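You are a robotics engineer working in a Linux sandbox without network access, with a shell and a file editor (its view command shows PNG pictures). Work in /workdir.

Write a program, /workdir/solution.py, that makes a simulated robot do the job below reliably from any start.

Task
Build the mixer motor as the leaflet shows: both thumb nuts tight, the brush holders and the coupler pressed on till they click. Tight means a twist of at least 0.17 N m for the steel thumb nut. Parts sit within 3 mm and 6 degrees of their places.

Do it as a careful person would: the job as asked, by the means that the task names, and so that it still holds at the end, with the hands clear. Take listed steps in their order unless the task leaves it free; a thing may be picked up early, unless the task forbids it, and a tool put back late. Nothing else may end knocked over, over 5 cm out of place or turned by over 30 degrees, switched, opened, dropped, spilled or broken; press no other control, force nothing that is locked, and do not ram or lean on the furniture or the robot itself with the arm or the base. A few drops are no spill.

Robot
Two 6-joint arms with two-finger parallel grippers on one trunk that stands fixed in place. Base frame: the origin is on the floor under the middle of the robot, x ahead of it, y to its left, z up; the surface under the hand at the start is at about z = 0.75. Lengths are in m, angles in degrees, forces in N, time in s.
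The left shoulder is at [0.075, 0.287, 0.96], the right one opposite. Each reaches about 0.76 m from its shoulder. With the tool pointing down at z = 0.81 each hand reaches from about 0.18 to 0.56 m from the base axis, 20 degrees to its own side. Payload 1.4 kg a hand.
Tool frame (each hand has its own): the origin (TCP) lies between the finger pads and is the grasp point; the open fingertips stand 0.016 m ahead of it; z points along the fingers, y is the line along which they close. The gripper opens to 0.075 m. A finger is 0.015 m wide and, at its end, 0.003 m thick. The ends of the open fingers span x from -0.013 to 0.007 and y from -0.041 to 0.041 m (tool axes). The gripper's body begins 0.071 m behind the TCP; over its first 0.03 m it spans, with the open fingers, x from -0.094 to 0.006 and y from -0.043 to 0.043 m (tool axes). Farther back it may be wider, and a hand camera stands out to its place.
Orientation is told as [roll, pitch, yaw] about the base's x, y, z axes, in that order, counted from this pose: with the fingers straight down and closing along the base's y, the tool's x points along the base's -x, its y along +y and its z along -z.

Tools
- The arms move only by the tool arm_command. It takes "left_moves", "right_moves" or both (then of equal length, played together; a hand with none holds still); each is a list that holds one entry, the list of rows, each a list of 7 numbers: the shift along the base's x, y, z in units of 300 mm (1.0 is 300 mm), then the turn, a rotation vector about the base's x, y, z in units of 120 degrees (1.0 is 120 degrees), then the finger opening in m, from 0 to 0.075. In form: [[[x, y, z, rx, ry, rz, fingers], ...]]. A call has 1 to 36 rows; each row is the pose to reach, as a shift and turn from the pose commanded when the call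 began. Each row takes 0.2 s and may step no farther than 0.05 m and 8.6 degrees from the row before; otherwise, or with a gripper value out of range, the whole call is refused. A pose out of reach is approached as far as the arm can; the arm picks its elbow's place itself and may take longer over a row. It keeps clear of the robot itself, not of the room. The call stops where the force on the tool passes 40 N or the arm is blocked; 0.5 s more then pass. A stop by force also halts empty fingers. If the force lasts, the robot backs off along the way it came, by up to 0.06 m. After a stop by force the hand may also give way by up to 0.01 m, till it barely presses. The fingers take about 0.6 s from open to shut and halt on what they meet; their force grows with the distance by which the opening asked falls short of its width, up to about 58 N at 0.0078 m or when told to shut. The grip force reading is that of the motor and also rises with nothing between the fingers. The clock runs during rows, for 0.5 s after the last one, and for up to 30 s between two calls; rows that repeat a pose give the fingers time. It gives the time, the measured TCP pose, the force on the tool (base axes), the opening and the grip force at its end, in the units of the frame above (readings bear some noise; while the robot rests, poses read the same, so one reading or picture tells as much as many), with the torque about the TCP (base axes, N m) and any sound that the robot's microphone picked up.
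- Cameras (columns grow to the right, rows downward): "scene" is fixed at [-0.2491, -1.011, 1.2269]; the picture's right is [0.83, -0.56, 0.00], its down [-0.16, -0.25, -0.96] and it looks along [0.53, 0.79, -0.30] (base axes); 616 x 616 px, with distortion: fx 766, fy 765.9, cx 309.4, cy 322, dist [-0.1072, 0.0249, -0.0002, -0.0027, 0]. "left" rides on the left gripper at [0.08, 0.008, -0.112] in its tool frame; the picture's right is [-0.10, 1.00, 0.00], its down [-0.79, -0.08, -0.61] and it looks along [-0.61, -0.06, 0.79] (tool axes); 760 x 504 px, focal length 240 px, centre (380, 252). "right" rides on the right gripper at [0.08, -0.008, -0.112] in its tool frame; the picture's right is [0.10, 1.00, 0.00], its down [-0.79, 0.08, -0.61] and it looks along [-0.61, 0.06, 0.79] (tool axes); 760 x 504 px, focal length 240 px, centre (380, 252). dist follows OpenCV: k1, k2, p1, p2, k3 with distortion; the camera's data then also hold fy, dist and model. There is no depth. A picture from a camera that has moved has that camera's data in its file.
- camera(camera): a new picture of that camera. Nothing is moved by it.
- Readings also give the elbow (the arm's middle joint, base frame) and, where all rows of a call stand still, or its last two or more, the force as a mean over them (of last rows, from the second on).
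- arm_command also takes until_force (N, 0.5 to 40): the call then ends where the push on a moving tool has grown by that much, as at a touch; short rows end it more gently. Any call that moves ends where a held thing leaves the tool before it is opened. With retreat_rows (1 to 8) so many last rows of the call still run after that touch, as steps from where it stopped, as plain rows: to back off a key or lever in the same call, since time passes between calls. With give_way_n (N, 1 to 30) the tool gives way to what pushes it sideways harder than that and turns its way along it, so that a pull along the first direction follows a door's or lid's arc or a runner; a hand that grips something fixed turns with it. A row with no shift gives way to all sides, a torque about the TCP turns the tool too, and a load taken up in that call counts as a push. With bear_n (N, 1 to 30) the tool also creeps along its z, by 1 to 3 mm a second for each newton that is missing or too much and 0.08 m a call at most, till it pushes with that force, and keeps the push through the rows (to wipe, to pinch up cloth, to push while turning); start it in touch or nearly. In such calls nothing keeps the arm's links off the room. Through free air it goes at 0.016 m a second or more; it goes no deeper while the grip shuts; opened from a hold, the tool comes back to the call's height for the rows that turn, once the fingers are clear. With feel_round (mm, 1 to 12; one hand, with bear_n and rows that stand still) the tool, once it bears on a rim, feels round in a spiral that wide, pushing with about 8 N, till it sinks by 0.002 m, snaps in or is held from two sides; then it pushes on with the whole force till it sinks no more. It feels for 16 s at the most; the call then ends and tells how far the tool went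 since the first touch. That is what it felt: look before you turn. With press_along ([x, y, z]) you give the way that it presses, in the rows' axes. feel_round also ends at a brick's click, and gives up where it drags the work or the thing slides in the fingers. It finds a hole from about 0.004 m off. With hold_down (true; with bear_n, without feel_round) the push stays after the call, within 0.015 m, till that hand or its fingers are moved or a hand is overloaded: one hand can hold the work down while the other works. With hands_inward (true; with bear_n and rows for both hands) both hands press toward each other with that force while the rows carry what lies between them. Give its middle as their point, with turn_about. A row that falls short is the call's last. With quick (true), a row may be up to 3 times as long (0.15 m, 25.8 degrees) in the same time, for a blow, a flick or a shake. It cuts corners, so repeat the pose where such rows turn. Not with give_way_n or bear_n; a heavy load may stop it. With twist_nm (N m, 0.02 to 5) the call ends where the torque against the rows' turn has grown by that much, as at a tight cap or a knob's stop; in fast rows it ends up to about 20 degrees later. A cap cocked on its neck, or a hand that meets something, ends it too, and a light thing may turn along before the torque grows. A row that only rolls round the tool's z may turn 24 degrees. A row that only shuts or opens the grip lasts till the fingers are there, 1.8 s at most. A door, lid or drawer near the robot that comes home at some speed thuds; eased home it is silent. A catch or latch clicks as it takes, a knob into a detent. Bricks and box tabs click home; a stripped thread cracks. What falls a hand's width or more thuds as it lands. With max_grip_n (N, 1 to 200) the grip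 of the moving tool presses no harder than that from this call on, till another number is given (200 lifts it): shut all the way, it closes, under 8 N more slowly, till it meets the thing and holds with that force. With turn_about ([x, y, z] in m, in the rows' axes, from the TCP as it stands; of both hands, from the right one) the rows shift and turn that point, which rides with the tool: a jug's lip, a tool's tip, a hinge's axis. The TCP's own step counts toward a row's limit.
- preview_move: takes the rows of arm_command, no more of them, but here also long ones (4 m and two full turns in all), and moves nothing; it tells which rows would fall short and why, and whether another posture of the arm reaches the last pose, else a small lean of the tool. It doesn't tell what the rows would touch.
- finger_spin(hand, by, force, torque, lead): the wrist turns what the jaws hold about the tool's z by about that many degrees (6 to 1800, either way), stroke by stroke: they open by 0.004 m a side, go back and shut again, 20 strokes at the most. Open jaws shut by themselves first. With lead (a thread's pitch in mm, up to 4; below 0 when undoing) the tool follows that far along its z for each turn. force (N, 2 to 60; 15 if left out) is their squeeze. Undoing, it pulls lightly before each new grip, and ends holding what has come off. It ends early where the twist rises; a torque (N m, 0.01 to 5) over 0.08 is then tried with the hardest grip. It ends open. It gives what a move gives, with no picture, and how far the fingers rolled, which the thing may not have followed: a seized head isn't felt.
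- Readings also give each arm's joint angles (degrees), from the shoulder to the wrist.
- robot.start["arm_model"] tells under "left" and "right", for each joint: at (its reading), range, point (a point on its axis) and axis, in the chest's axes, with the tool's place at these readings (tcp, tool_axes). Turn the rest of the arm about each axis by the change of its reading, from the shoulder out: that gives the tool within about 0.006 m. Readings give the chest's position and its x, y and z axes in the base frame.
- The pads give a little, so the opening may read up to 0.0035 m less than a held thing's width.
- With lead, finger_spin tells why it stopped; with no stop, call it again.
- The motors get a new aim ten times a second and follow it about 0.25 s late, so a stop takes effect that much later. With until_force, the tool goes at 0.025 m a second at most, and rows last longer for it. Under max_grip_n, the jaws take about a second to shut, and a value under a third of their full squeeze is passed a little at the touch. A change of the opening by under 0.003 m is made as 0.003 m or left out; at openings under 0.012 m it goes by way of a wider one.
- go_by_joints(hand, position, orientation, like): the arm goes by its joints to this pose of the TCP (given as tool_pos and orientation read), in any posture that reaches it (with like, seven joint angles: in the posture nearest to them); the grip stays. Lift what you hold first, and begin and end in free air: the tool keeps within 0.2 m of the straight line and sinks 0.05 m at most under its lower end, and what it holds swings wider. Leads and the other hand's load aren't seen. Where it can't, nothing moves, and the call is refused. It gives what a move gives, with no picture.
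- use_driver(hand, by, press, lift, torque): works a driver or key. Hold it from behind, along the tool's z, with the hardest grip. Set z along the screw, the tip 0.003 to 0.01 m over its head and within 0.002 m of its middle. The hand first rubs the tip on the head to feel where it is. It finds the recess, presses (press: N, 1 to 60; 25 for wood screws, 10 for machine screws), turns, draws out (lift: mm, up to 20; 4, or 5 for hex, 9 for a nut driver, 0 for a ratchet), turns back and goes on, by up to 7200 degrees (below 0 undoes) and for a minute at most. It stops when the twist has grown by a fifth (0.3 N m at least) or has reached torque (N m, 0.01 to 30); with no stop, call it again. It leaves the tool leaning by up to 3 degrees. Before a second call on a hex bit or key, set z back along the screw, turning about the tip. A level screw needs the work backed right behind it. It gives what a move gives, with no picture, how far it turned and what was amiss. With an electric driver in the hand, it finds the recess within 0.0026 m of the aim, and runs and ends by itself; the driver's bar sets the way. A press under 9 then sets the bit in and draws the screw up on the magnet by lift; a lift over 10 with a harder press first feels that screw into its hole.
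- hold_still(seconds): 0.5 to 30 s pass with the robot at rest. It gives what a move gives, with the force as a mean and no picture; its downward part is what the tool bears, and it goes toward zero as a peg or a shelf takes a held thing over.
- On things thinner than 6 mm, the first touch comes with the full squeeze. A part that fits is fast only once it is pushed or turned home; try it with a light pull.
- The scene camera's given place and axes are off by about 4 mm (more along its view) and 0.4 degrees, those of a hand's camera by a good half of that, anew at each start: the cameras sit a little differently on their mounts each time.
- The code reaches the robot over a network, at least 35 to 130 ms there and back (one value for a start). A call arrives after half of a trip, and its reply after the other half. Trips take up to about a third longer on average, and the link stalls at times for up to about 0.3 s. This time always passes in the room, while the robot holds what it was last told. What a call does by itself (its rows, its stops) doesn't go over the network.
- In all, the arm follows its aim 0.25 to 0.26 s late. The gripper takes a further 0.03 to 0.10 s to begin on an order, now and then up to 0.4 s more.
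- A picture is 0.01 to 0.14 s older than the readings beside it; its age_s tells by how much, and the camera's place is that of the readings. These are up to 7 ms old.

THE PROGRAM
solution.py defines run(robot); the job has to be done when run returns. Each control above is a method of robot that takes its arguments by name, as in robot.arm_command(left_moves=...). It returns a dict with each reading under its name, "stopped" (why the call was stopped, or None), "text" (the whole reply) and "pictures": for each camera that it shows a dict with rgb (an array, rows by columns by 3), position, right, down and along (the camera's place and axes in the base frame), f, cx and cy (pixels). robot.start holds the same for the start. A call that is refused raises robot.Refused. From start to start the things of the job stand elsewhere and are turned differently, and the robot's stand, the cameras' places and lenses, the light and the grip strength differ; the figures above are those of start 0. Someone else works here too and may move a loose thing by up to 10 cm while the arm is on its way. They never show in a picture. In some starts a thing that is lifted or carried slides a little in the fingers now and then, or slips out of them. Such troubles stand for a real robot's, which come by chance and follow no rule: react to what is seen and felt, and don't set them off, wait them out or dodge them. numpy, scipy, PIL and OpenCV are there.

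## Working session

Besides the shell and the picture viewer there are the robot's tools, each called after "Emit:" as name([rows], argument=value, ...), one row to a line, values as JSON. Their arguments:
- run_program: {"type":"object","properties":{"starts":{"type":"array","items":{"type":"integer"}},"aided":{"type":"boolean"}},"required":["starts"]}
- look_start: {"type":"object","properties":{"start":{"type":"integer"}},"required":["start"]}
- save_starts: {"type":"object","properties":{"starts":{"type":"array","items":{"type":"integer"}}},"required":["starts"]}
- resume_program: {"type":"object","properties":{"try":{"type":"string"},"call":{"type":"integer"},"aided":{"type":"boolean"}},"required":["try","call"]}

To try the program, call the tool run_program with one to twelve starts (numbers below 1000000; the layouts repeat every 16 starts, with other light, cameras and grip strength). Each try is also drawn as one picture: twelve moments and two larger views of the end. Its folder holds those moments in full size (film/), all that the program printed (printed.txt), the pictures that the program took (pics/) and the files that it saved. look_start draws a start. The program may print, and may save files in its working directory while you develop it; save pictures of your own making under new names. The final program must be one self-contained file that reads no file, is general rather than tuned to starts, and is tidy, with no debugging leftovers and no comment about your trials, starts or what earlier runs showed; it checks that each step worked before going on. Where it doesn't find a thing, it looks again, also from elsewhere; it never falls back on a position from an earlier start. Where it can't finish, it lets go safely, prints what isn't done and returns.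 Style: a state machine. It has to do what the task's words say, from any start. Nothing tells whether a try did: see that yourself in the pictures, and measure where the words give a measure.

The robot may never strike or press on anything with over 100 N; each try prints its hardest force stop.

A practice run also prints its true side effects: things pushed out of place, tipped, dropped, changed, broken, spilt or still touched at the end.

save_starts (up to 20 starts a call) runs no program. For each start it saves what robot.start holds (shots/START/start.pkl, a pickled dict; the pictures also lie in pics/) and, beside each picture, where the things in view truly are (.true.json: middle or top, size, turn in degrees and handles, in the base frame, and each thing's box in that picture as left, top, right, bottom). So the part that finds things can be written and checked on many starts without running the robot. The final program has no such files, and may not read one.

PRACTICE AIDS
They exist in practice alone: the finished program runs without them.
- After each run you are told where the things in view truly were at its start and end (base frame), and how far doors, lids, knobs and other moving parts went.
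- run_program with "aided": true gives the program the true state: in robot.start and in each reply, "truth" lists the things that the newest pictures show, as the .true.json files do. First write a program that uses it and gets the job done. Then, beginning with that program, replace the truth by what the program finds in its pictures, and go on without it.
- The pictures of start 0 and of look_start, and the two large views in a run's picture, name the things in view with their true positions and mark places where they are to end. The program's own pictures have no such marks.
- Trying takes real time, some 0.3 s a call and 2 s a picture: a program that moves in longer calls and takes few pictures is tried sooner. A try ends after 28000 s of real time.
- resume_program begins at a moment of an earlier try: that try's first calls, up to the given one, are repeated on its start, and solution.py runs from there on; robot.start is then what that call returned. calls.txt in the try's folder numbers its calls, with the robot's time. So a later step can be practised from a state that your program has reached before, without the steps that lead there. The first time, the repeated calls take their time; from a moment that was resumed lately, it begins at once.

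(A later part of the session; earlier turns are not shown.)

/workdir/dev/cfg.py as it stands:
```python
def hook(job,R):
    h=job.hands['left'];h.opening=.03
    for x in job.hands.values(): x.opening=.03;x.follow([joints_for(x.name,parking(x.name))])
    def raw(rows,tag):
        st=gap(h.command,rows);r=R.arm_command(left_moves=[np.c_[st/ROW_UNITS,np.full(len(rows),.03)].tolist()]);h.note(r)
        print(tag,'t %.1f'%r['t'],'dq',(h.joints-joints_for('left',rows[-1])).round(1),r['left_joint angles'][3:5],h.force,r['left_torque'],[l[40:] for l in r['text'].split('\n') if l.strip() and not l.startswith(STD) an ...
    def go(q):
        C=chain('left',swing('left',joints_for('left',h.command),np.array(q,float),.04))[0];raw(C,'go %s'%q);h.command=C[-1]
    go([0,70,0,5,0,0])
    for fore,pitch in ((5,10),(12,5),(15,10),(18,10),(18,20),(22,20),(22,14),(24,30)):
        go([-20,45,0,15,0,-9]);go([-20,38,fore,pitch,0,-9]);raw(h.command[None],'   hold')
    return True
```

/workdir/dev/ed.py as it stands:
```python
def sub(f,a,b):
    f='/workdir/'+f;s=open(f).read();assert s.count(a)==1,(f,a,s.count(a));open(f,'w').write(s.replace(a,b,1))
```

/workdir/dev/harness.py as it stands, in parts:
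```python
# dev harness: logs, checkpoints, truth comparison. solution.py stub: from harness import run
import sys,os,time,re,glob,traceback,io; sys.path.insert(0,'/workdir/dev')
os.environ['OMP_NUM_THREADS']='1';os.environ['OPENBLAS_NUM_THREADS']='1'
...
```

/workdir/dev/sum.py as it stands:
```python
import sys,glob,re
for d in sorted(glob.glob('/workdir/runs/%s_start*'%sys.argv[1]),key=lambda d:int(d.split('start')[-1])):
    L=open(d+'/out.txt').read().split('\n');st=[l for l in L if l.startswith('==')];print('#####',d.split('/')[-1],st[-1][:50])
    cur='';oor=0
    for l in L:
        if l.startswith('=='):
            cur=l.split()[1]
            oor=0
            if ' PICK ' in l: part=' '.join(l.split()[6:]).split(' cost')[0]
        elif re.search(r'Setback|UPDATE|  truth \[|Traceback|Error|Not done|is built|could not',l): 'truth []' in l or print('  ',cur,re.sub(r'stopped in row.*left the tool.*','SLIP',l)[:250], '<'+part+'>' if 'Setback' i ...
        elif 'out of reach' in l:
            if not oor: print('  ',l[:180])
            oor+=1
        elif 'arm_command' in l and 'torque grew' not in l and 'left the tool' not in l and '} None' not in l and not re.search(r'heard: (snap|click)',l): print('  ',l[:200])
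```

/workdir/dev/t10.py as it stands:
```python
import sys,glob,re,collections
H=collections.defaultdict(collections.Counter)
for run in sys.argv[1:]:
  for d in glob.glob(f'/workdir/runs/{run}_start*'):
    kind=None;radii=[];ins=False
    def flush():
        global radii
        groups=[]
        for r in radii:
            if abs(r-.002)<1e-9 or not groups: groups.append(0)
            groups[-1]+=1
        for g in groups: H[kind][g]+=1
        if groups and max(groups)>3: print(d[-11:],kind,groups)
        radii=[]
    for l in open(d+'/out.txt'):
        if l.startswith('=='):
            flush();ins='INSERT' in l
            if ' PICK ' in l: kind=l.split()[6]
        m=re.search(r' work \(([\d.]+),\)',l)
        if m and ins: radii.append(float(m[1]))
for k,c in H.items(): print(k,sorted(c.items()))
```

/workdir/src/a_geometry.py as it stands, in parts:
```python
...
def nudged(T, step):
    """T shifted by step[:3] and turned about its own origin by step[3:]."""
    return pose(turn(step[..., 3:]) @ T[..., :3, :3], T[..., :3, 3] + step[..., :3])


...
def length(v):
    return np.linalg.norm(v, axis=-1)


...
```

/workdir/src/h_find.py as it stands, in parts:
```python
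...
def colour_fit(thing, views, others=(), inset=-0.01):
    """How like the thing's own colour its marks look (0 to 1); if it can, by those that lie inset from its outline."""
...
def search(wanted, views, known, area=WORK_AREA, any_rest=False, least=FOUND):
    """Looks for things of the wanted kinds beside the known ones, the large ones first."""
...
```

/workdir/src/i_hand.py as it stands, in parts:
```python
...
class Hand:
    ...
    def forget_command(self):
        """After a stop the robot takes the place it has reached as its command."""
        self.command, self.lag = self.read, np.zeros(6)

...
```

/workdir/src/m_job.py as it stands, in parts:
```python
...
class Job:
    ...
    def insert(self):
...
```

```bash
cd /workdir; for s in 73 72; do grep -v "^   #\|45, 0, 15" runs/036_start$s/out.txt | cut -c1-250; done
```

```text
== #0 SURVEY t=0 real=0 cpu=0 
go [0, 70, 0, 5, 0, 0] t 7.0 dq [ 0.  -0.2  0.2 -0.  -0.1 -0. ] [83.4, 71.4] [-2.2 -0.4 -0.7] [-0.04, -0.03, -0.01] []
go [-20, 38, 5, 10, 0, -9] t 10.1 dq [-0.   0.4 -0.   0.5  0.2  0.2] [47.0, 70.9] [-3.4  1.5 -0.7] [0.0, -0.03, -0.01] []
   hold t 10.9 dq [-0.   0.3  0.1  0.5  0.2  0.2] [47.0, 70.9] [-2.4  1.2  0.8] [-0.02, -0.02, -0.01] []
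go [-20, 38, 12, 5, 0, -9] t 13.2 dq [ 0.   0.5 -0.5  5.3 -0.   0. ] [40.7, 77.4] [-7.   2.6 -2.7] [-0.12, -0.34, 0.0] []
   hold t 14.0 dq [ 0.1  0.5 -0.6  5.2 -0.  -0. ] [40.9, 77.4] [-3.8  1.9 -2.3] [-0.12, -0.31, -0.02] []
go [-20, 38, 15, 10, 0, -9] t 16.4 dq [ 0.1  1.1 -0.8  4.  -0.  -0. ] [38.5, 76.6] [-5.6  2.2 -3.5] [-0.08, -0.24, 0.0] []
   hold t 17.2 dq [ 0.1  1.  -0.5  4.2 -0.1 -0. ] [38.2, 76.6] [-4.9  0.8 -2.9] [-0.14, -0.22, -0.04] []
go [-20, 38, 18, 10, 0, -9] t 19.5 dq [-0.1  1.5  0.8  9.7 -0.  -0. ] [34.2, 75.5] [-0.7  0.2 -1.2] [-0.17, -0.41, 0.0] []
   hold t 20.3 dq [ 0.   0.9  0.   8.9 -0.1 -0. ] [34.7, 75.3] [-5.6  2.6 -3.6] [-0.17, -0.45, -0.02] []
go [-20, 38, 18, 20, 0, -9] t 23.0 dq [-0.   0.1 -0.9 -0.5 -0.  -0.1] [34.8, 73.8] [ 5.7 -0.9 -0.4] [0.02, 0.08, 0.02] []
   hold t 23.8 dq [ 0.   0.2 -0.5 -0.2 -0.  -0.1] [34.5, 74.0] [-3.5  2.  -1.9] [-0.01, 0.0, -0.02] []
go [-20, 38, 22, 20, 0, -9] t 26.5 dq [ 0.1  0.2  0.7  4.1 -0.1 -0.1] [29.5, 74.7] [-5.3  1.8 -2.9] [-0.06, -0.22, -0.03] []
   hold t 27.3 dq [ 0.   1.3 -0.4  4.4  0.  -0.1] [31.3, 73.5] [-4.9  1.3 -3.3] [-0.08, -0.24, 0.0] []
go [-20, 38, 22, 14, 0, -9] t 30.2 dq [ 0.1  2.   0.8 10.6 -0.2 -0.1] [30.7, 74.6] [-6.5  1.9 -3.8] [-0.19, -0.49, 0.03] []
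   hold t 30.9 dq [ 0.1  1.5 -0.2 10.7 -0.2 -0.1] [31.0, 73.6] [-5.9  2.  -4.2] [-0.2, -0.56, -0.05] []
go [-20, 38, 24, 30, 0, -9] t 34.0 dq [0.  0.6 0.3 0.8 0.  0.1] [28.2, 69.7] [-4.3  2.7 -1.6] [0.02, -0.03, -0.05] []
   hold t 34.8 dq [ 0.   1.7 -1.7 -0.3  0.   0. ] [30.8, 69.0] [-4.2  1.7 -1.4] [0.0, -0.02, 0.02] []
== #0 SURVEY t=0 real=0 cpu=0 
go [0, 70, 0, 5, 0, 0] t 7.9 dq [ 0.1  0.5  0.2  0.1 -0.1  0. ] [84.0, 71.4] [-2.1  0.7 -1.9] [-0.01, -0.01, 0.0] []
go [-20, 38, 5, 10, 0, -9] t 11.0 dq [ 0.1  0.9 -0.2  0.4 -0.   0. ] [47.7, 70.7] [-0.9  0.3  0.9] [0.04, 0.04, -0.03] []
   hold t 11.8 dq [ 0.2  0.8 -0.2  0.4 -0.1 -0. ] [47.7, 70.7] [-0.8  0.2 -0.8] [0.0, 0.01, 0.02] []
go [-20, 38, 12, 5, 0, -9] t 14.1 dq [ 0.3  0.1 -0.1 -0.2 -0.2 -0.2] [40.1, 83.2] [-5.6  1.5 -2.1] [-0.02, 0.0, 0.07] []
   hold t 14.9 dq [ 0.2  0.3 -0.1  0.  -0.2 -0.1] [40.0, 83.2] [-2.5  1.2 -0.9] [-0.01, -0.01, 0.01] []
go [-20, 38, 15, 10, 0, -9] t 17.2 dq [ 0.1  0.5 -0.3 -0.1 -0.1 -0.1] [37.5, 81.0] [-0.7  1.5 -0.4] [0.01, 0.01, 0.02] []
   hold t 18.0 dq [ 0.1  0.5 -0.3 -0.1 -0.1 -0.1] [37.5, 81.0] [ 0.   0.  -0.4] [0.03, 0.04, 0.01] []
go [-20, 38, 18, 10, 0, -9] t 20.3 dq [ 0.1  0.5 -0.5 -0.  -0.2  0. ] [34.7, 83.8] [-4.4  1.9 -1.8] [0.0, -0.04, -0.03] []
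   hold t 21.1 dq [ 0.1  0.4 -0.4 -0.  -0.2  0. ] [34.7, 83.8] [ 0.2 -0.3  0.1] [-0.01, 0.01, 0.01] []
go [-20, 38, 18, 20, 0, -9] t 23.6 dq [ 0.2 -0.3  0.4 -0.2 -0.1 -0. ] [33.5, 74.6] [0.2 0.1 0. ] [-0.03, -0.02, -0.01] []
   hold t 24.4 dq [ 0.2 -0.1  0.3 -0.1 -0.2 -0. ] [33.5, 74.6] [ 1.2 -0.1  0.8] [0.0, 0.0, 0.02] []
go [-20, 38, 22, 20, 0, -9] t 27.1 dq [-0.  -0.1  0.6  0.4 -0.   0. ] [29.0, 78.5] [-1.2  1.2 -1.4] [-0.03, -0.01, 0.0] []
   hold t 27.9 dq [ 0.  -0.2  0.8  0.4 -0.   0.1] [29.0, 78.5] [ 2.8 -1.2  1.4] [-0.02, 0.03, 0.02] []
go [-20, 38, 22, 14, 0, -9] t 30.8 dq [ 0.  -0.9  1.3  0.5 -0.  -0. ] [27.4, 85.1] [ 3.  -0.8  1.7] [0.0, 0.02, 0.01] []
   hold t 31.6 dq [ 0.1 -0.8 -0.1 -0.5 -0.1 -0. ] [28.8, 84.9] [ 0.3 -0.5  0.7] [0.03, 0.04, 0.01] []
go [-20, 38, 24, 30, 0, -9] t 34.8 dq [ 0.1  1.3 -1.8 -0.2 -0.   0.1] [30.9, 68.7] [ 3.8 -1.5  1. ] [-0.02, 0.01, 0.01] []
   hold t 35.6 dq [ 0.1  1.2 -1.8 -0.3 -0.   0.1] [30.9, 68.7] [-1.8  1.2 -1.1] [-0.02, 0.0, 0.01] []
```

```bash
cd /workdir; ls runs/036_start73/film | head -20; python3 -c "
import cv2,glob
f=sorted(glob.glob('runs/036_start73/film/*'));ims=[cv2.imread(x) for x in f];print([i.shape for i in ims])
import numpy as np
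cv2.imwrite('/tmp/a.png',np.hstack([cv2.resize(ims[i],(800,int(800*ims[i].shape[0]/ims[i].shape[1]))) for i in (6,10)]))"
```

```text
00_0s.png
01_7s.png
02_7s.png
03_12s.png
04_17s.png
05_17s.png
06_23s.png
07_23s.png
08_29s.png
09_34s.png
10_34s.png
11_35s.png
[(400, 640, 3), (400, 640, 3), (400, 640, 3), (400, 640, 3), (400, 640, 3), (400, 640, 3), (400, 640, 3), (400, 640, 3), (400, 640, 3), (400, 640, 3), (400, 640, 3), (400, 640, 3)]
```

View /tmp/a.png

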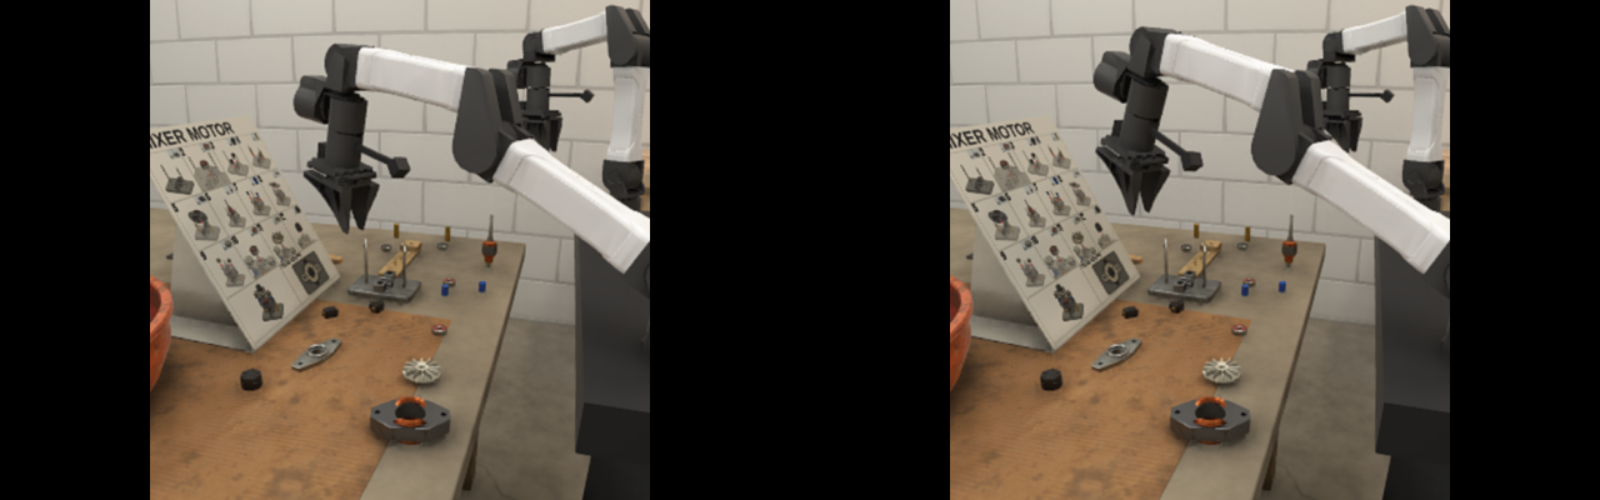

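```bash
cd /workdir; cat runs/0[23]*/out.txt | grep -o "out of reach.*" | sed 's/[0-9.]\+/N/g' | cut -c1-200 | sort | uniq -c | sort -rn | head
```

```text
     38 out of reach, approached as far as the arm can: row N (row N: the arm would meet the robot's body; short by N m and N degrees)"]
     18 out of reach, approached as far as the arm can: row N (row N: joint N at its end (N is at the shoulder); short by N m and N degrees)']
      4 out of reach, approached as far as the arm can: row N (row N: joint N at its end (N is at the shoulder); short by N m and N degrees)', "left joints allow a turn about the tool's z of: [N, -N]"]
```

```bash
cd /workdir; grep -H -o "#[0-9]* arm_command.*out of reach.*" runs/0{29,30,31,32}*/out.txt | sed 's/runs.//; s/.out.txt//; s/arm_command.*can://' | cut -c1-160 | awk -F: '{c[$1]++; if(c[$1]<=4) print}'; cat > /tmp/e.py <<'EOF'
import sys; sys.path.insert(0,'/workdir/dev')
from ed import sub
sub('src/i_hand.py','''            short = re.search(r"out of reach.*?row (\\d+)", self.text)
            if short and not self.stopped and length(self.force) > 8:       # held up, so far from its command
                self.command = [self.command, *commands][int(short[1]) - 1]
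                return False
            self.command = commands[count - 1]
            if self.stopped or short:
                self.forget_command()
                skips += 1
            if self.stopped or skips > 6:
                return False
            commands = commands[int(short[1]) if short else count:]
        return True
''','''            short = re.search(r"out of reach.*?row (\\d+).*?short by ([\\d.]+) m", self.text)
            if self.stopped:
                self.forget_command()
                return False
            if short:
                count, skips = int(short[1]), skips + 1
                self.fall_short(*[self.command, *commands][count - 1:count + 1], float(short[2]))
                if skips > 6 or length(self.force) > 8:
                    return False
            else:
                self.command = commands[count - 1]
            commands = commands[count:]
        return True

    def fall_short(self, before, wanted, short_by):
        """A row out of reach leaves the command where the hand got to, or would have, had nothing held it up."""
        if length(gap(self.read, wanted)[:3]) < short_by + 0.012 and length(self.force) <= 8:
            self.forget_command()
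        else:
            step = gap(before, wanted)
            self.command = nudged(before, step * (1 - short_by / max(length(step[:3]), short_by, MM)))
''')
EOF
python3 /tmp/e.py; echo 'def hook(job,R): return R.t>2600' > dev/cfg.py
```

```text
030_start63:#246  row 3 (row 3: the arm would meet the robot's body; short by 0.003 m and 1.0 degrees)"]
030_start63:#247  row 1 (row 1: the arm would meet the robot's body; short by 0.036 m and 7.0 degrees)"]
030_start63:#248  row 1 (row 1: the arm would meet the robot's body; short by 0.037 m and 7.0 degrees)"]
030_start63:#249  row 1 (row 1: the arm would meet the robot's body; short by 0.038 m and 7.0 degrees)"]
031_start67:#1114  row 6 (row 6: joint 4 at its end (1 is at the shoulder); short by 0.009 m and 0.0 degrees)']
031_start71:#763  row 1 (row 1: the arm would meet the robot's body; short by 0.003 m and 0.0 degrees)"]
032_start73:#186  row 5 (row 5: joint 4 at its end (1 is at the shoulder); short by 0.011 m and 0.0 degrees)']
032_start73:#187  row 4 (row 4: joint 4 at its end (1 is at the shoulder); short by 0.013 m and 1.0 degrees)']
032_start73:#189  row 2 (row 2: joint 4 at its end (1 is at the shoulder); short by 0.019 m and 5.0 degrees)']
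032_start73:#287  row 18 (row 18: joint 4 at its end (1 is at the shoulder); short by 0.012 m and 5.0 degrees)']
```

Emit:
run_program(starts=[80,81,82,83,84,85,86,87], aided=true)

```text
start 80: the program ran to its end; ended at 1408 s after 892 calls; force stops 0; side effects: none; picture: runs/037_start80/film.png
truly, at the start (base frame, m): motor frame middle [0.485, 0.047, 0.804], turned -96.0 degrees; ball bearing middle [0.401, 0.122, 0.755], turned -180.0 degrees; ball bearing middle [0.455, -0.065, 0.755], turned 107.0 degrees; long brass pillar middle [0.404, -0.007, 0.769], turned -178.0 degrees; short blue pillar middle [0.454, -0.191, 0.76], turned 66.0 degrees; long brass pillar middle [0.342, -0.148, 0.769], turned 108.0 degrees; short blue pillar middle [0.314, -0.271, 0.76], turned -60.0 degrees; stator middle [0.366, 0.348, 0.766], turned 129.0 degrees; armature middle [0.5, -0.132, 0.811], turned 93.0 degrees; bearing bridge middle [0.484, 0.2, 0.756], turned 164.0 degrees; cooling fan middle [0.486, 0.377, 0.759], turned 145.0 degrees; brush holder middle [0.593, -0.06, 0.758], turned -5.0 degrees; steel thumb nut middle [0.417, -0.36, 0.757], turned 46.0 degrees; brush holder middle [0.435, -0.288, 0.758], turned 20.0 degrees; steel thumb nut middle [0.36, -0.049, 0.757], turned -161.0 degrees; black coupler middle [0.579, 0.05, 0.759], turned 145.0 degrees
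truly, at the end (base frame, m): motor frame middle [0.401, 0.043, 0.804], turned -120.0 degrees; ball bearing middle [0.401, 0.044, 0.855], turned -159.0 degrees; ball bearing middle [0.401, 0.044, 0.774], turned 167.0 degrees; long brass pillar middle [0.381, 0.009, 0.783], turned -141.0 degrees; short blue pillar middle [0.381, 0.009, 0.832], turned 76.0 degrees; stator middle [0.401, 0.043, 0.812], turned 60.0 degrees; armature middle [0.401, 0.044, 0.829], turned 156.0 degrees; bearing bridge middle [0.401, 0.044, 0.848], turned -120.0 degrees; cooling fan middle [0.401, 0.044, 0.869], turned 155.0 degrees; brush holder middle [0.425, 0.03, 0.783], turned -120.0 degrees; steel thumb nut middle [0.42, 0.078, 0.857], turned 109.0 degrees; brush holder middle [0.376, 0.057, 0.782], turned -119.0 degrees; steel thumb nut middle [0.381, 0.009, 0.857], turned -122.0 degrees; black coupler middle [0.401, 0.044, 0.888], turned -120.0 degrees
end State.END left 0 t 1407.5 calls 892 real 1760

start 81: the program ran to its end; ended at 1798 s after 1095 calls; force stops 0; side effects: none; picture: runs/037_start81/film.png
truly, at the start (base frame, m): motor frame middle [0.529, -0.022, 0.804], turned 167.0 degrees; ball bearing middle [0.399, 0.271, 0.755], turned -171.0 degrees; ball bearing middle [0.581, 0.128, 0.755], turned -88.0 degrees; long brass pillar middle [0.619, -0.279, 0.769], turned 1.0 degrees; short blue pillar middle [0.408, -0.398, 0.76], turned -12.0 degrees; long brass pillar middle [0.429, -0.119, 0.769], turned 81.0 degrees; short blue pillar middle [0.402, -0.001, 0.76], turned 80.0 degrees; stator middle [0.474, 0.169, 0.766], turned -113.0 degrees; armature middle [0.467, -0.357, 0.811], turned 171.0 degrees; bearing bridge middle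 [0.427, 0.382, 0.756], turned 2.0 degrees; cooling fan middle [0.341, 0.041, 0.759], turned -66.0 degrees; brush holder middle [0.483, -0.269, 0.758], turned 138.0 degrees; steel thumb nut middle [0.446, -0.16, 0.757], turned 106.0 degrees; brush holder middle [0.6, -0.231, 0.758], turned -122.0 degrees; steel thumb nut middle [0.393, -0.239, 0.757], turned -35.0 degrees; black coupler middle [0.592, 0.268, 0.759], turned -148.0 degrees
truly, at the end (base frame, m): motor frame middle [0.414, -0.08, 0.804], turned -170.0 degrees; ball bearing middle [0.414, -0.08, 0.774], turned 163.0 degrees; ball bearing middle [0.414, -0.08, 0.855], turned -132.0 degrees; long brass pillar middle [0.454, -0.072, 0.783], turned 15.0 degrees; short blue pillar middle [0.453, -0.073, 0.832], turned -12.0 degrees; long brass pillar middle [0.375, -0.087, 0.783], turned 92.0 degrees; short blue pillar middle [0.375, -0.086, 0.832], turned 147.0 degrees; stator middle [0.413, -0.079, 0.812], turned -170.0 degrees; armature middle [0.414, -0.08, 0.83], turned -94.0 degrees; bearing bridge middle [0.415, -0.079, 0.848], turned -170.0 degrees; cooling fan middle [0.414, -0.08, 0.869], turned -53.0 degrees; brush holder middle [0.419, -0.107, 0.783], turned -170.0 degrees; steel thumb nut middle [0.375, -0.087, 0.857], turned -17.0 degrees; brush holder middle [0.409, -0.052, 0.783], turned -170.0 degrees; steel thumb nut middle [0.454, -0.073, 0.857], turned 80.0 degrees; black coupler middle [0.414, -0.08, 0.888], turned 173.0 degrees
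end State.END left 0 t 1797.4 calls 1095 real 2013

start 82: the program ran to its end; ended at 1304 s after 833 calls; force stops 0; side effects: none; picture: runs/037_start82/film.png
truly, at the start (base frame, m): motor frame middle [0.41, 0.037, 0.804], turned -96.0 degrees; ball bearing middle [0.447, 0.344, 0.755], turned 143.0 degrees; ball bearing middle [0.234, -0.092, 0.755], turned -29.0 degrees; long brass pillar middle [0.486, 0.206, 0.769], turned -89.0 degrees; short blue pillar middle [0.334, 0.023, 0.76], turned 97.0 degrees; long brass pillar middle [0.254, -0.004, 0.769], turned -25.0 degrees; short blue pillar middle [0.272, -0.297, 0.76], turned 68.0 degrees; stator middle [0.236, 0.163, 0.766], turned 111.0 degrees; armature middle [0.374, -0.083, 0.811], turned -154.0 degrees; bearing bridge middle [0.402, 0.19, 0.756], turned 15.0 degrees; cooling fan middle [0.338, 0.374, 0.759], turned 93.0 degrees; brush holder middle [0.462, -0.356, 0.758], turned -41.0 degrees; steel thumb nut middle [0.495, 0.061, 0.757], turned -114.0 degrees; brush holder middle [0.368, -0.302, 0.758], turned -130.0 degrees; steel thumb nut middle [0.273, -0.172, 0.757], turned -178.0 degrees; black coupler middle [0.324, 0.29, 0.759], turned 113.0 degrees
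truly, at the end (base frame, m): motor frame middle [0.371, 0.045, 0.804], turned -121.0 degrees; ball bearing middle [0.371, 0.045, 0.855], turned 157.0 degrees; ball bearing middle [0.371, 0.045, 0.774], turned 169.0 degrees; long brass pillar middle [0.391, 0.078, 0.783], turned -88.0 degrees; short blue pillar middle [0.392, 0.079, 0.832], turned 88.0 degrees; long brass pillar middle [0.35, 0.01, 0.783], turned 18.0 degrees; short blue pillar middle [0.35, 0.011, 0.832], turned 38.0 degrees; stator middle [0.37, 0.045, 0.812], turned 58.0 degrees; armature middle [0.371, 0.045, 0.829], turned -101.0 degrees; bearing bridge middle [0.371, 0.044, 0.848], turned 59.0 degrees; cooling fan middle [0.371, 0.045, 0.869], turned 86.0 degrees; brush holder middle [0.347, 0.059, 0.783], turned 59.0 degrees; steel thumb nut middle [0.35, 0.011, 0.857], turned 117.0 degrees; brush holder middle [0.395, 0.031, 0.783], turned -121.0 degrees; steel thumb nut middle [0.391, 0.079, 0.857], turned -27.0 degrees; black coupler middle [0.371, 0.045, 0.888], turned 111.0 degrees
end State.END left 0 t 1304.0 calls 833 real 1687

start 83: the program ran to its end; ended at 1366 s after 1021 calls; force stops 0; side effects: none; picture: runs/037_start83/film.png
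truly, at the start (base frame, m): motor frame middle [0.455, -0.031, 0.804], turned -84.0 degrees; ball bearing middle [0.391, 0.082, 0.755], turned 142.0 degrees; ball bearing middle [0.324, 0.063, 0.755], turned -69.0 degrees; long brass pillar middle [0.565, -0.241, 0.769], turned 42.0 degrees; short blue pillar middle [0.323, -0.125, 0.76], turned -21.0 degrees; long brass pillar middle [0.279, -0.122, 0.769], turned -111.0 degrees; short blue pillar middle [0.536, 0.011, 0.76], turned -49.0 degrees; stator middle [0.34, -0.032, 0.766], turned -110.0 degrees; armature middle [0.321, -0.299, 0.811], turned 93.0 degrees; bearing bridge middle [0.407, 0.196, 0.756], turned 149.0 degrees; cooling fan middle [0.43, 0.321, 0.759], turned 113.0 degrees; brush holder middle [0.477, 0.107, 0.758], turned 69.0 degrees; steel thumb nut middle [0.396, -0.23, 0.757], turned -135.0 degrees; brush holder middle [0.429, -0.138, 0.758], turned 128.0 degrees; steel thumb nut middle [0.484, -0.413, 0.757], turned 52.0 degrees; black coupler middle [0.28, 0.195, 0.759], turned 46.0 degrees
truly, at the end (base frame, m): motor frame middle [0.398, -0.026, 0.804], turned -61.0 degrees; ball bearing middle [0.398, -0.027, 0.855], turned 134.0 degrees; ball bearing middle [0.398, -0.027, 0.774], turned 110.0 degrees; long brass pillar middle [0.379, 0.009, 0.783], turned 80.0 degrees; short blue pillar middle [0.417, -0.062, 0.832], turned -123.0 degrees; long brass pillar middle [0.418, -0.062, 0.783], turned 163.0 degrees; short blue pillar middle [0.379, 0.009, 0.832], turned -10.0 degrees; stator middle [0.398, -0.026, 0.812], turned -61.0 degrees; armature middle [0.398, -0.027, 0.829], turned 84.0 degrees; bearing bridge middle [0.398, -0.027, 0.848], turned 119.0 degrees; cooling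 fan middle [0.398, -0.027, 0.869], turned 60.0 degrees; brush holder middle [0.374, -0.04, 0.783], turned 119.0 degrees; steel thumb nut middle [0.418, -0.061, 0.857], turned 128.0 degrees; steel thumb nut middle [0.379, 0.008, 0.857], turned 122.0 degrees; black coupler middle [0.398, -0.027, 0.888], turned 149.0 degrees; peg board middle [0.495, -0.225, 0.761], turned -90.0 degrees
end State.END left 0 t 1365.6 calls 1021 real 1840

start 84: the program ran to its end; ended at 1062 s after 755 calls; force stops 0; side effects: contact was pushed out of place; contact was pushed out of place; contact was pushed out of place; contact was pushed out of place; contact was pushed out of place; picture: runs/037_start84/film.png
truly, at the start (base frame, m): motor frame middle [0.505, -0.095, 0.804], turned 88.0 degrees; ball bearing middle [0.422, 0.105, 0.755], turned 98.0 degrees; ball bearing middle [0.508, 0.088, 0.755], turned 171.0 degrees; long brass pillar middle [0.519, -0.25, 0.777], turned 62.0 degrees; short blue pillar middle [0.578, -0.342, 0.76], turned -109.0 degrees; long brass pillar middle [0.611, -0.177, 0.769], turned 140.0 degrees; short blue pillar middle [0.601, -0.267, 0.76], turned -141.0 degrees; stator middle [0.358, -0.116, 0.766], turned 29.0 degrees; armature middle [0.375, -0.289, 0.811], turned -117.0 degrees; bearing bridge middle [0.535, 0.281, 0.756], turned -14.0 degrees; cooling fan middle [0.56, 0.153, 0.759], turned 178.0 degrees; brush holder middle [0.6, -0.112, 0.758], turned -74.0 degrees; steel thumb nut middle [0.474, 0.025, 0.757], turned 165.0 degrees; brush holder middle [0.404, 0.019, 0.758], turned -154.0 degrees; steel thumb nut middle [0.415, -0.322, 0.757], turned 123.0 degrees; black coupler middle [0.587, 0.017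, 0.759], turned -178.0 degrees
truly, at the end (base frame, m): motor frame middle [0.389, -0.1, 0.804], turned 63.0 degrees; ball bearing middle [0.389, -0.101, 0.774], turned 123.0 degrees; ball bearing middle [0.508, 0.088, 0.755], turned 171.0 degrees; long brass pillar middle [0.519, -0.25, 0.777], turned 62.0 degrees; short blue pillar middle [0.578, -0.342, 0.76], turned -109.0 degrees; long brass pillar middle [0.611, -0.177, 0.769], turned 140.0 degrees; short blue pillar middle [0.601, -0.267, 0.76], turned -141.0 degrees; stator middle [0.477, 0.161, 0.766], turned -180.0 degrees; armature middle [0.375, -0.289, 0.811], turned -117.0 degrees; bearing bridge middle [0.535, 0.281, 0.756], turned -14.0 degrees; cooling fan middle [0.56, 0.153, 0.759], turned 178.0 degrees; brush holder middle [0.414, -0.113, 0.782], turned 63.0 degrees; steel thumb nut middle [0.474, 0.025, 0.757], turned 165.0 degrees; brush holder middle [0.408, 0.104, 0.762], turned 174.0 degrees; steel thumb nut middle [0.415, -0.322, 0.757], turned 123.0 degrees; black coupler middle [0.587, 0.017, 0.759], turned -178.0 degrees
end State.END left 13 t 1061.6 calls 755 real 1413

start 85: the program ran to its end; ended at 1273 s after 1100 calls; force stops 0; side effects: none; picture: runs/037_start85/film.png
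truly, at the start (base frame, m): motor frame middle [0.56, 0.125, 0.804], turned -179.0 degrees; ball bearing middle [0.56, 0.343, 0.755], turned 117.0 degrees; ball bearing middle [0.638, 0.009, 0.755], turned 16.0 degrees; long brass pillar middle [0.373, 0.0, 0.769], turned -147.0 degrees; short blue pillar middle [0.419, 0.029, 0.76], turned 110.0 degrees; long brass pillar middle [0.475, -0.273, 0.769], turned 160.0 degrees; short blue pillar middle [0.429, -0.277, 0.76], turned -160.0 degrees; stator middle [0.41, 0.267, 0.766], turned -104.0 degrees; armature middle [0.466, -0.112, 0.811], turned 115.0 degrees; bearing bridge middle [0.56, 0.256, 0.756], turned 88.0 degrees; cooling fan middle [0.551, 0.483, 0.759], turned 172.0 degrees; brush holder middle [0.641, 0.267, 0.758], turned 149.0 degrees; steel thumb nut middle [0.529, -0.039, 0.757], turned -139.0 degrees; brush holder middle [0.415, -0.191, 0.758], turned 86.0 degrees; steel thumb nut middle [0.656, -0.228, 0.757], turned -168.0 degrees; black coupler middle [0.513, 0.019, 0.759], turned -62.0 degrees
truly, at the end (base frame, m): motor frame middle [0.449, 0.136, 0.804], turned 180.0 degrees; ball bearing middle [0.448, 0.135, 0.774], turned -62.0 degrees; ball bearing middle [0.638, 0.009, 0.755], turned 16.0 degrees; long brass pillar middle [0.409, 0.136, 0.783], turned -147.0 degrees; short blue pillar middle [0.419, 0.029, 0.76], turned 110.0 degrees; long brass pillar middle [0.489, 0.136, 0.783], turned 130.0 degrees; short blue pillar middle [0.429, -0.277, 0.76], turned -160.0 degrees; stator middle [0.448, 0.135, 0.812], turned 179.0 degrees; armature middle [0.523, -0.073, 0.768], turned 122.0 degrees; bearing bridge middle [0.56, 0.256, 0.756], turned 88.0 degrees; cooling fan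 middle [0.551, 0.483, 0.759], turned 172.0 degrees; brush holder middle [0.449, 0.164, 0.783], turned 179.0 degrees; steel thumb nut middle [0.529, -0.039, 0.757], turned -139.0 degrees; brush holder middle [0.448, 0.108, 0.783], turned 179.0 degrees; steel thumb nut middle [0.656, -0.228, 0.757], turned -168.0 degrees; black coupler middle [0.513, 0.019, 0.759], turned -62.0 degrees
end State.END left 9 t 1272.5 calls 1100 real 1305

start 86: the program ran to its end; ended at 1670 s after 1150 calls; force stops 0; side effects: none; picture: runs/037_start86/film.png
truly, at the start (base frame, m): motor frame middle [0.601, 0.037, 0.804], turned 94.0 degrees; ball bearing middle [0.479, 0.414, 0.755], turned -59.0 degrees; ball bearing middle [0.524, 0.334, 0.755], turned -112.0 degrees; long brass pillar middle [0.478, 0.061, 0.769], turned -84.0 degrees; short blue pillar middle [0.476, -0.156, 0.76], turned -16.0 degrees; long brass pillar middle [0.509, -0.004, 0.769], turned -167.0 degrees; short blue pillar middle [0.644, -0.257, 0.76], turned 177.0 degrees; stator middle [0.558, 0.227, 0.766], turned -50.0 degrees; armature middle [0.429, -0.242, 0.811], turned -76.0 degrees; bearing bridge middle [0.388, 0.07, 0.756], turned 100.0 degrees; cooling fan middle [0.624, 0.329, 0.759], turned -83.0 degrees; brush holder middle [0.499, -0.226, 0.758], turned 150.0 degrees; steel thumb nut middle [0.521, -0.142, 0.757], turned 77.0 degrees; brush holder middle [0.374, -0.248, 0.758], turned -155.0 degrees; steel thumb nut middle [0.475, 0.114, 0.757], turned 156.0 degrees; black coupler middle [0.452, 0.186, 0.759], turned -156.0 degrees
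truly, at the end (base frame, m): motor frame middle [0.431, -0.053, 0.804], turned 119.0 degrees; ball bearing middle [0.431, -0.053, 0.774], turned 59.0 degrees; ball bearing middle [0.431, -0.053, 0.855], turned 168.0 degrees; long brass pillar middle [0.451, -0.088, 0.783], turned 59.0 degrees; short blue pillar middle [0.45, -0.088, 0.832], turned -24.0 degrees; long brass pillar middle [0.412, -0.017, 0.783], turned -90.0 degrees; short blue pillar middle [0.412, -0.017, 0.832], turned -161.0 degrees; stator middle [0.431, -0.053, 0.812], turned -61.0 degrees; armature middle [0.432, -0.053, 0.829], turned -40.0 degrees; bearing bridge middle [0.431, -0.053, 0.848], turned 119.0 degrees; cooling fan middle [0.431, -0.053, 0.869], turned -115.0 degrees; brush holder middle [0.456, -0.039, 0.782], turned 119.0 degrees; steel thumb nut middle [0.412, -0.018, 0.857], turned -142.0 degrees; brush holder middle [0.407, -0.066, 0.783], turned -61.0 degrees; steel thumb nut middle [0.451, -0.088, 0.857], turned -179.0 degrees; black coupler middle [0.431, -0.053, 0.888], turned 74.0 degrees
end State.END left 0 t 1670.3 calls 1150 real 1989

start 87: the program ran to its end; ended at 1839 s after 1392 calls; force stops 0; side effects: none; picture: runs/037_start87/film.png
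truly, at the start (base frame, m): motor frame middle [0.367, -0.063, 0.804], turned 41.0 degrees; ball bearing middle [0.404, 0.313, 0.755], turned -7.0 degrees; ball bearing middle [0.45, 0.12, 0.755], turned 18.0 degrees; long brass pillar middle [0.308, 0.069, 0.769], turned -54.0 degrees; short blue pillar middle [0.29, -0.353, 0.76], turned 157.0 degrees; long brass pillar middle [0.454, -0.316, 0.769], turned 35.0 degrees; short blue pillar middle [0.34, -0.274, 0.76], turned 137.0 degrees; stator middle [0.338, 0.144, 0.766], turned -163.0 degrees; armature middle [0.309, -0.203, 0.811], turned 16.0 degrees; bearing bridge middle [0.208, -0.029, 0.756], turned 43.0 degrees; cooling fan middle [0.196, 0.13, 0.759], turned -66.0 degrees; brush holder middle [0.45, -0.246, 0.758], turned -165.0 degrees; steel thumb nut middle [0.452, -0.194, 0.757], turned 95.0 degrees; brush holder middle [0.314, -0.473, 0.758], turned -68.0 degrees; steel thumb nut middle [0.253, -0.227, 0.757], turned 34.0 degrees; black coupler middle [0.431, 0.177, 0.759], turned 72.0 degrees
truly, at the end (base frame, m): motor frame middle [0.363, -0.063, 0.804], turned 41.0 degrees; ball bearing middle [0.363, -0.062, 0.855], turned 105.0 degrees; ball bearing middle [0.363, -0.062, 0.774], turned -16.0 degrees; long brass pillar middle [0.333, -0.088, 0.783], turned -89.0 degrees; short blue pillar middle [0.333, -0.088, 0.832], turned 88.0 degrees; stator middle [0.362, -0.063, 0.812], turned -140.0 degrees; armature middle [0.363, -0.063, 0.829], turned 25.0 degrees; bearing bridge middle [0.363, -0.062, 0.848], turned 41.0 degrees; cooling fan middle [0.363, -0.063, 0.869], turned -49.0 degrees; brush holder middle [0.345, -0.042, 0.783], turned -139.0 degrees; steel thumb nut middle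 [0.333, -0.089, 0.857], turned -19.0 degrees; brush holder middle [0.381, -0.084, 0.782], turned -139.0 degrees; steel thumb nut middle [0.393, -0.037, 0.857], turned 170.0 degrees; black coupler middle [0.363, -0.063, 0.888], turned 36.0 degrees; peg board middle [0.395, -0.275, 0.761], turned -90.0 degrees; casing middle [0.462, 0.54, 0.759], turned -95.0 degrees
end State.END left 0 t 1839.3 calls 1392 real 2527
```

```bash
cd /workdir; python3 dev/sum.py 037 | cut -c1-220; python3 dev/t10.py 037
```

```text
##### 037_start80 == #889 FINISH t=1402 real=1758 cpu=63 
   #889 The motor is built. 
##### 037_start81 == #1092 FINISH t=1791 real=2010 cpu=95 
   #409 Setback in BRING: the right hand was stopped: SLIP <armature right pitch 8 pinch 0>
   #410    #420 UPDATE lost [('thumb nut', array([ 0.45, -0.16,  0.76]))] found [('thumb nut', array([ 0.5 , -0.13,  0.76]), (0, 0))] missing ['armature'] 
   #410       truth [('armature', [0.477, -0.125, 0.768], 88)] 
   #410    #478 UPDATE lost [] found [] missing ['armature'] 
   #410       truth [('armature', [0.477, -0.125, 0.768], 88)] 
   #478 Setback in PLAN: no armature is in sight <armature right pitch 8 pinch 0>
   #478    #544 UPDATE lost [] found [] missing ['armature'] 
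   #478       truth [('armature', [0.477, -0.125, 0.768], 88)] 
   #544 Setback in PLAN: no armature is in sight <armature right pitch 8 pinch 0>
   #544    #601 UPDATE lost [] found [('armature', array([ 0.48, -0.12,  0.77]), (90, 17))] missing [] 
   #1092 The motor is built. 
##### 037_start82 == #830 FINISH t=1299 real=1684 cpu=71 
   #238 Setback in PICK: the right hand fell short <brush holder right pitch 56 pinch 1>
   #249    #257 UPDATE lost [('thumb nut', array([ 0.27, -0.17,  0.76]))] found [('thumb nut', array([ 0.26, -0.27,  0.76]), (0, 0))] missing [] 
   #830 The motor is built. 
##### 037_start83 == #1018 FINISH t=1360 real=1837 cpu=60 
   #610 Setback in PICK: the thumb nut is not where it was <thumb nut right pitch 4 pinch 0>
   #615    #627 UPDATE lost [] found [('thumb nut', array([ 0.42, -0.41,  0.76]), (0, 0))] missing [] 
   #1018 The motor is built. 
##### 037_start84 == #752 FINISH t=1056 real=1375 cpu=88 
   #110 Setback in RELEASE: the right hand was stopped: SLIP <bearing right pitch -16 pinch 0>
   #174 Setback in PICK: the brush holder is not where it was <brush holder right pitch 0 pinch 0>
   #183    #195 UPDATE lost [] found [] missing ['brush holder'] 
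   #183       truth [('brush holder', [0.408, 0.104, 0.762], 55)] 
   #183    #264 UPDATE lost [] found [('brush holder', array([0.61, 0.53, 0.76]), (0, 0))] missing [] 
   #183       truth [('brush holder', [0.408, 0.104, 0.762], 55)] 
   #334 Setback in PICK: the brush holder is not where it was <brush holder left pitch 48 pinch 1>
   #337    #347 UPDATE lost [] found [('brush holder', array([0.66, 0.62, 0.76]), (90, 7.9))] missing [] 
   #337       truth [('brush holder', [0.408, 0.104, 0.762], 55)] 
   #347 Setback in PICK: the brush holder is not where it was <brush holder left pitch -40 pinch 4>
   #351    #366 UPDATE lost [] found [('brush holder', array([0.66, 0.62, 0.76]), (90, 7.9))] missing [] 
   #351       truth [('brush holder', [0.408, 0.104, 0.762], 55)] 
   #366 Setback in PICK: the left hand fell short <brush holder left pitch -40 pinch 4>
   #375    #385 UPDATE lost [] found [] missing [] 
   #375       truth [('brush holder', [0.408, 0.104, 0.762], 55)] 
   #375    #434 UPDATE lost [] found [] missing [] 
   #375       truth [('brush holder', [0.408, 0.104, 0.762], 55)] 
   #434 Setback in PICK: the brush holder is not where it was <brush holder left pitch -40 pinch 4>
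   #439    #449 UPDATE lost [] found [('brush holder', array([0.62, 0.52, 0.76]), (90, 7.9))] missing [] 
   #439       truth [('brush holder', [0.408, 0.104, 0.762], 55)] 
   #449 Setback in PICK: the left hand fell short <brush holder left pitch -48 pinch 4>
   #459    #469 UPDATE lost [] found [] missing [] 
   #459       truth [('brush holder', [0.408, 0.104, 0.762], 55)] 
   #469 Setback in PICK: the left hand fell short <brush holder left pitch -56 pinch 4>
   #479    #494 UPDATE lost [] found [] missing [] 
   #479       truth [('brush holder', [0.408, 0.104, 0.762], 55)] 
   #494 Setback in PICK: the left hand fell short <brush holder left pitch -52 pinch 4>
   #504    #514 UPDATE lost [] found [] missing [] 
   #504       truth [('brush holder', [0.408, 0.104, 0.762], 55)] 
   #504    #572 UPDATE lost [] found [] missing [] 
   #504       truth [('brush holder', [0.408, 0.104, 0.762], 55)] 
   #572 Setback in PICK: the left hand fell short <brush holder left pitch -52 pinch 4>
   #584    #594 UPDATE lost [] found [] missing [] 
   #584       truth [('brush holder', [0.408, 0.104, 0.762], 55)] 
   #594 Setback in PICK: the left hand fell short <brush holder left pitch -52 pinch 4>
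   #604    #621 UPDATE lost [] found [] missing [] 
   #604       truth [('brush holder', [0.408, 0.104, 0.762], 55)] 
   #621 Setback in PICK: the left hand fell short <brush holder left pitch -52 pinch 4>
   #632    #647 UPDATE lost [] found [] missing [] 
   #632       truth [('brush holder', [0.408, 0.104, 0.762], 55)] 
   #647 Setback in PICK: the left hand fell short <brush holder left pitch -56 pinch 4>
   #657    #669 UPDATE lost [] found [] missing [] 
   #657       truth [('brush holder', [0.408, 0.104, 0.762], 55)] 
   #657    #723 UPDATE lost [] found [] missing [] 
   #657       truth [('brush holder', [0.408, 0.104, 0.762], 55)] 
   #723 Setback in PICK: the left hand fell short <brush holder left pitch -52 pinch 4>
   #734    #744 UPDATE lost [] found [] missing [] 
   #734       truth [('brush holder', [0.408, 0.104, 0.762], 55)] 
   #744 Setback in PICK: the left hand fell short <brush holder left pitch -52 pinch 4>
   #752 Not done: brush holder, brass pillar, brass pillar, stator, armature, blue pillar, blue pillar, bridge, thumb nut, thumb nut, bearing, fan, coupler 
##### 037_start85 == #1099 FINISH t=1265 real=1301 cpu=104 
   #72    #150 UPDATE lost [] found [] missing ['armature'] 
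   #72       truth [('armature', [0.466, -0.112, 0.811], 0)] 
   #603 Setback in PLAN: no armature is in sight <stator left pitch 0 pinch 0>
   #605    #695 UPDATE lost [] found [('armature', array([ 0.52, -0.07,  0.77]), (90, 17))] missing [] 
   #695 Setback in PLAN: no grasp brings the armature to its place <stator left pitch 0 pinch 0>
   #695    #705 UPDATE lost [] found [] missing [] 
   #705 Setback in PLAN: no grasp brings the armature to its place <stator left pitch 0 pinch 0>
   #705    #725 UPDATE lost [] found [] missing [] 
   #705    #805 UPDATE lost [] found [] missing [] 
   #805 Setback in PLAN: no grasp brings the armature to its place <stator left pitch 0 pinch 0>
   #805    #820 UPDATE lost [] found [] missing [] 
   #820 Setback in PLAN: no grasp brings the armature to its place <stator left pitch 0 pinch 0>
   #820    #832 UPDATE lost [] found [] missing [] 
   #832 Setback in PLAN: no grasp brings the armature to its place <stator left pitch 0 pinch 0>
   #832    #847 UPDATE lost [] found [] missing [] 
   #847 Setback in PLAN: no grasp brings the armature to its place <stator left pitch 0 pinch 0>
   #847    #862 UPDATE lost [] found [] missing [] 
   #847    #949 UPDATE lost [] found [] missing [] 
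   #949 Setback in PLAN: no grasp brings the armature to its place <stator left pitch 0 pinch 0>
   #949    #964 UPDATE lost [] found [] missing [] 
   #964 Setback in PLAN: no grasp brings the armature to its place <stator left pitch 0 pinch 0>
   #964    #979 UPDATE lost [] found [] missing [] 
   #979 Setback in PLAN: no grasp brings the armature to its place <stator left pitch 0 pinch 0>
   #979    #994 UPDATE lost [] found [] missing [] 
   #994 Setback in PLAN: no grasp brings the armature to its place <stator left pitch 0 pinch 0>
   #994    #1004 UPDATE lost [] found [] missing [] 
   #994    #1089 UPDATE lost [] found [] missing [] 
   #1089 Setback in PLAN: no grasp brings the armature to its place <stator left pitch 0 pinch 0>
   #1089    #1099 UPDATE lost [] found [] missing [] 
   #1099 Setback in PLAN: no grasp brings the armature to its place <stator left pitch 0 pinch 0>
   #1099 Not done: armature, blue pillar, blue pillar, bridge, thumb nut, thumb nut, bearing, fan, coupler 
##### 037_start86 == #1146 FINISH t=1661 real=1985 cpu=76 
   #287 Setback in BRING: the right hand was stopped: SLIP <brush holder right pitch -8 pinch 2>
   #290    #307 UPDATE lost [] found [('brush holder', array([ 0.49, -0.24,  0.76]), (90, 7.9))] missing [] 
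   #429 Setback in BRING: the right hand was stopped: SLIP <brush holder right pitch 56 pinch 1>
   #432    #448 UPDATE lost [] found [('brush holder', array([0.44, 0.08, 0.76]), (90, 7.9))] missing [] 
   #1146 The motor is built. 
##### 037_start87 == #1389 FINISH t=1833 real=2524 cpu=86 
   #280 Setback in INSERT: the brush holder does not go in <brush holder right pitch 0 pinch 0>
   #475 Setback in INSERT: the brush holder does not go in <brush holder right pitch 0 pinch 0>
   #1301 Setback in PICK: the fan is not where it was <fan right pitch 0 pinch 0>
   #1306    #1326 UPDATE lost [] found [('fan', array([0.2 , 0.13, 0.76]), (0, 0))] missing [] 
   #1389 The motor is built. 
037_start87 brush [8]
037_start87 brush [8]
037_start87 brush [6]
037_start80 brush [4]
037_start80 brush [7]
037_start81 armature [1, 1, 6]
037_start86 brush [4]
bearing [(1, 19), (2, 1)]
brush [(1, 6), (2, 2), (3, 3), (4, 2), (6, 1), (7, 1), (8, 2)]
brass [(1, 14)]
stator [(1, 6), (3, 1)]
armature [(1, 16), (2, 1), (6, 1)]
blue [(1, 11), (2, 1)]
bridge [(1, 12)]
thumb [(1, 12)]
fan [(1, 5), (2, 1)]
coupler [(1, 6)]
```

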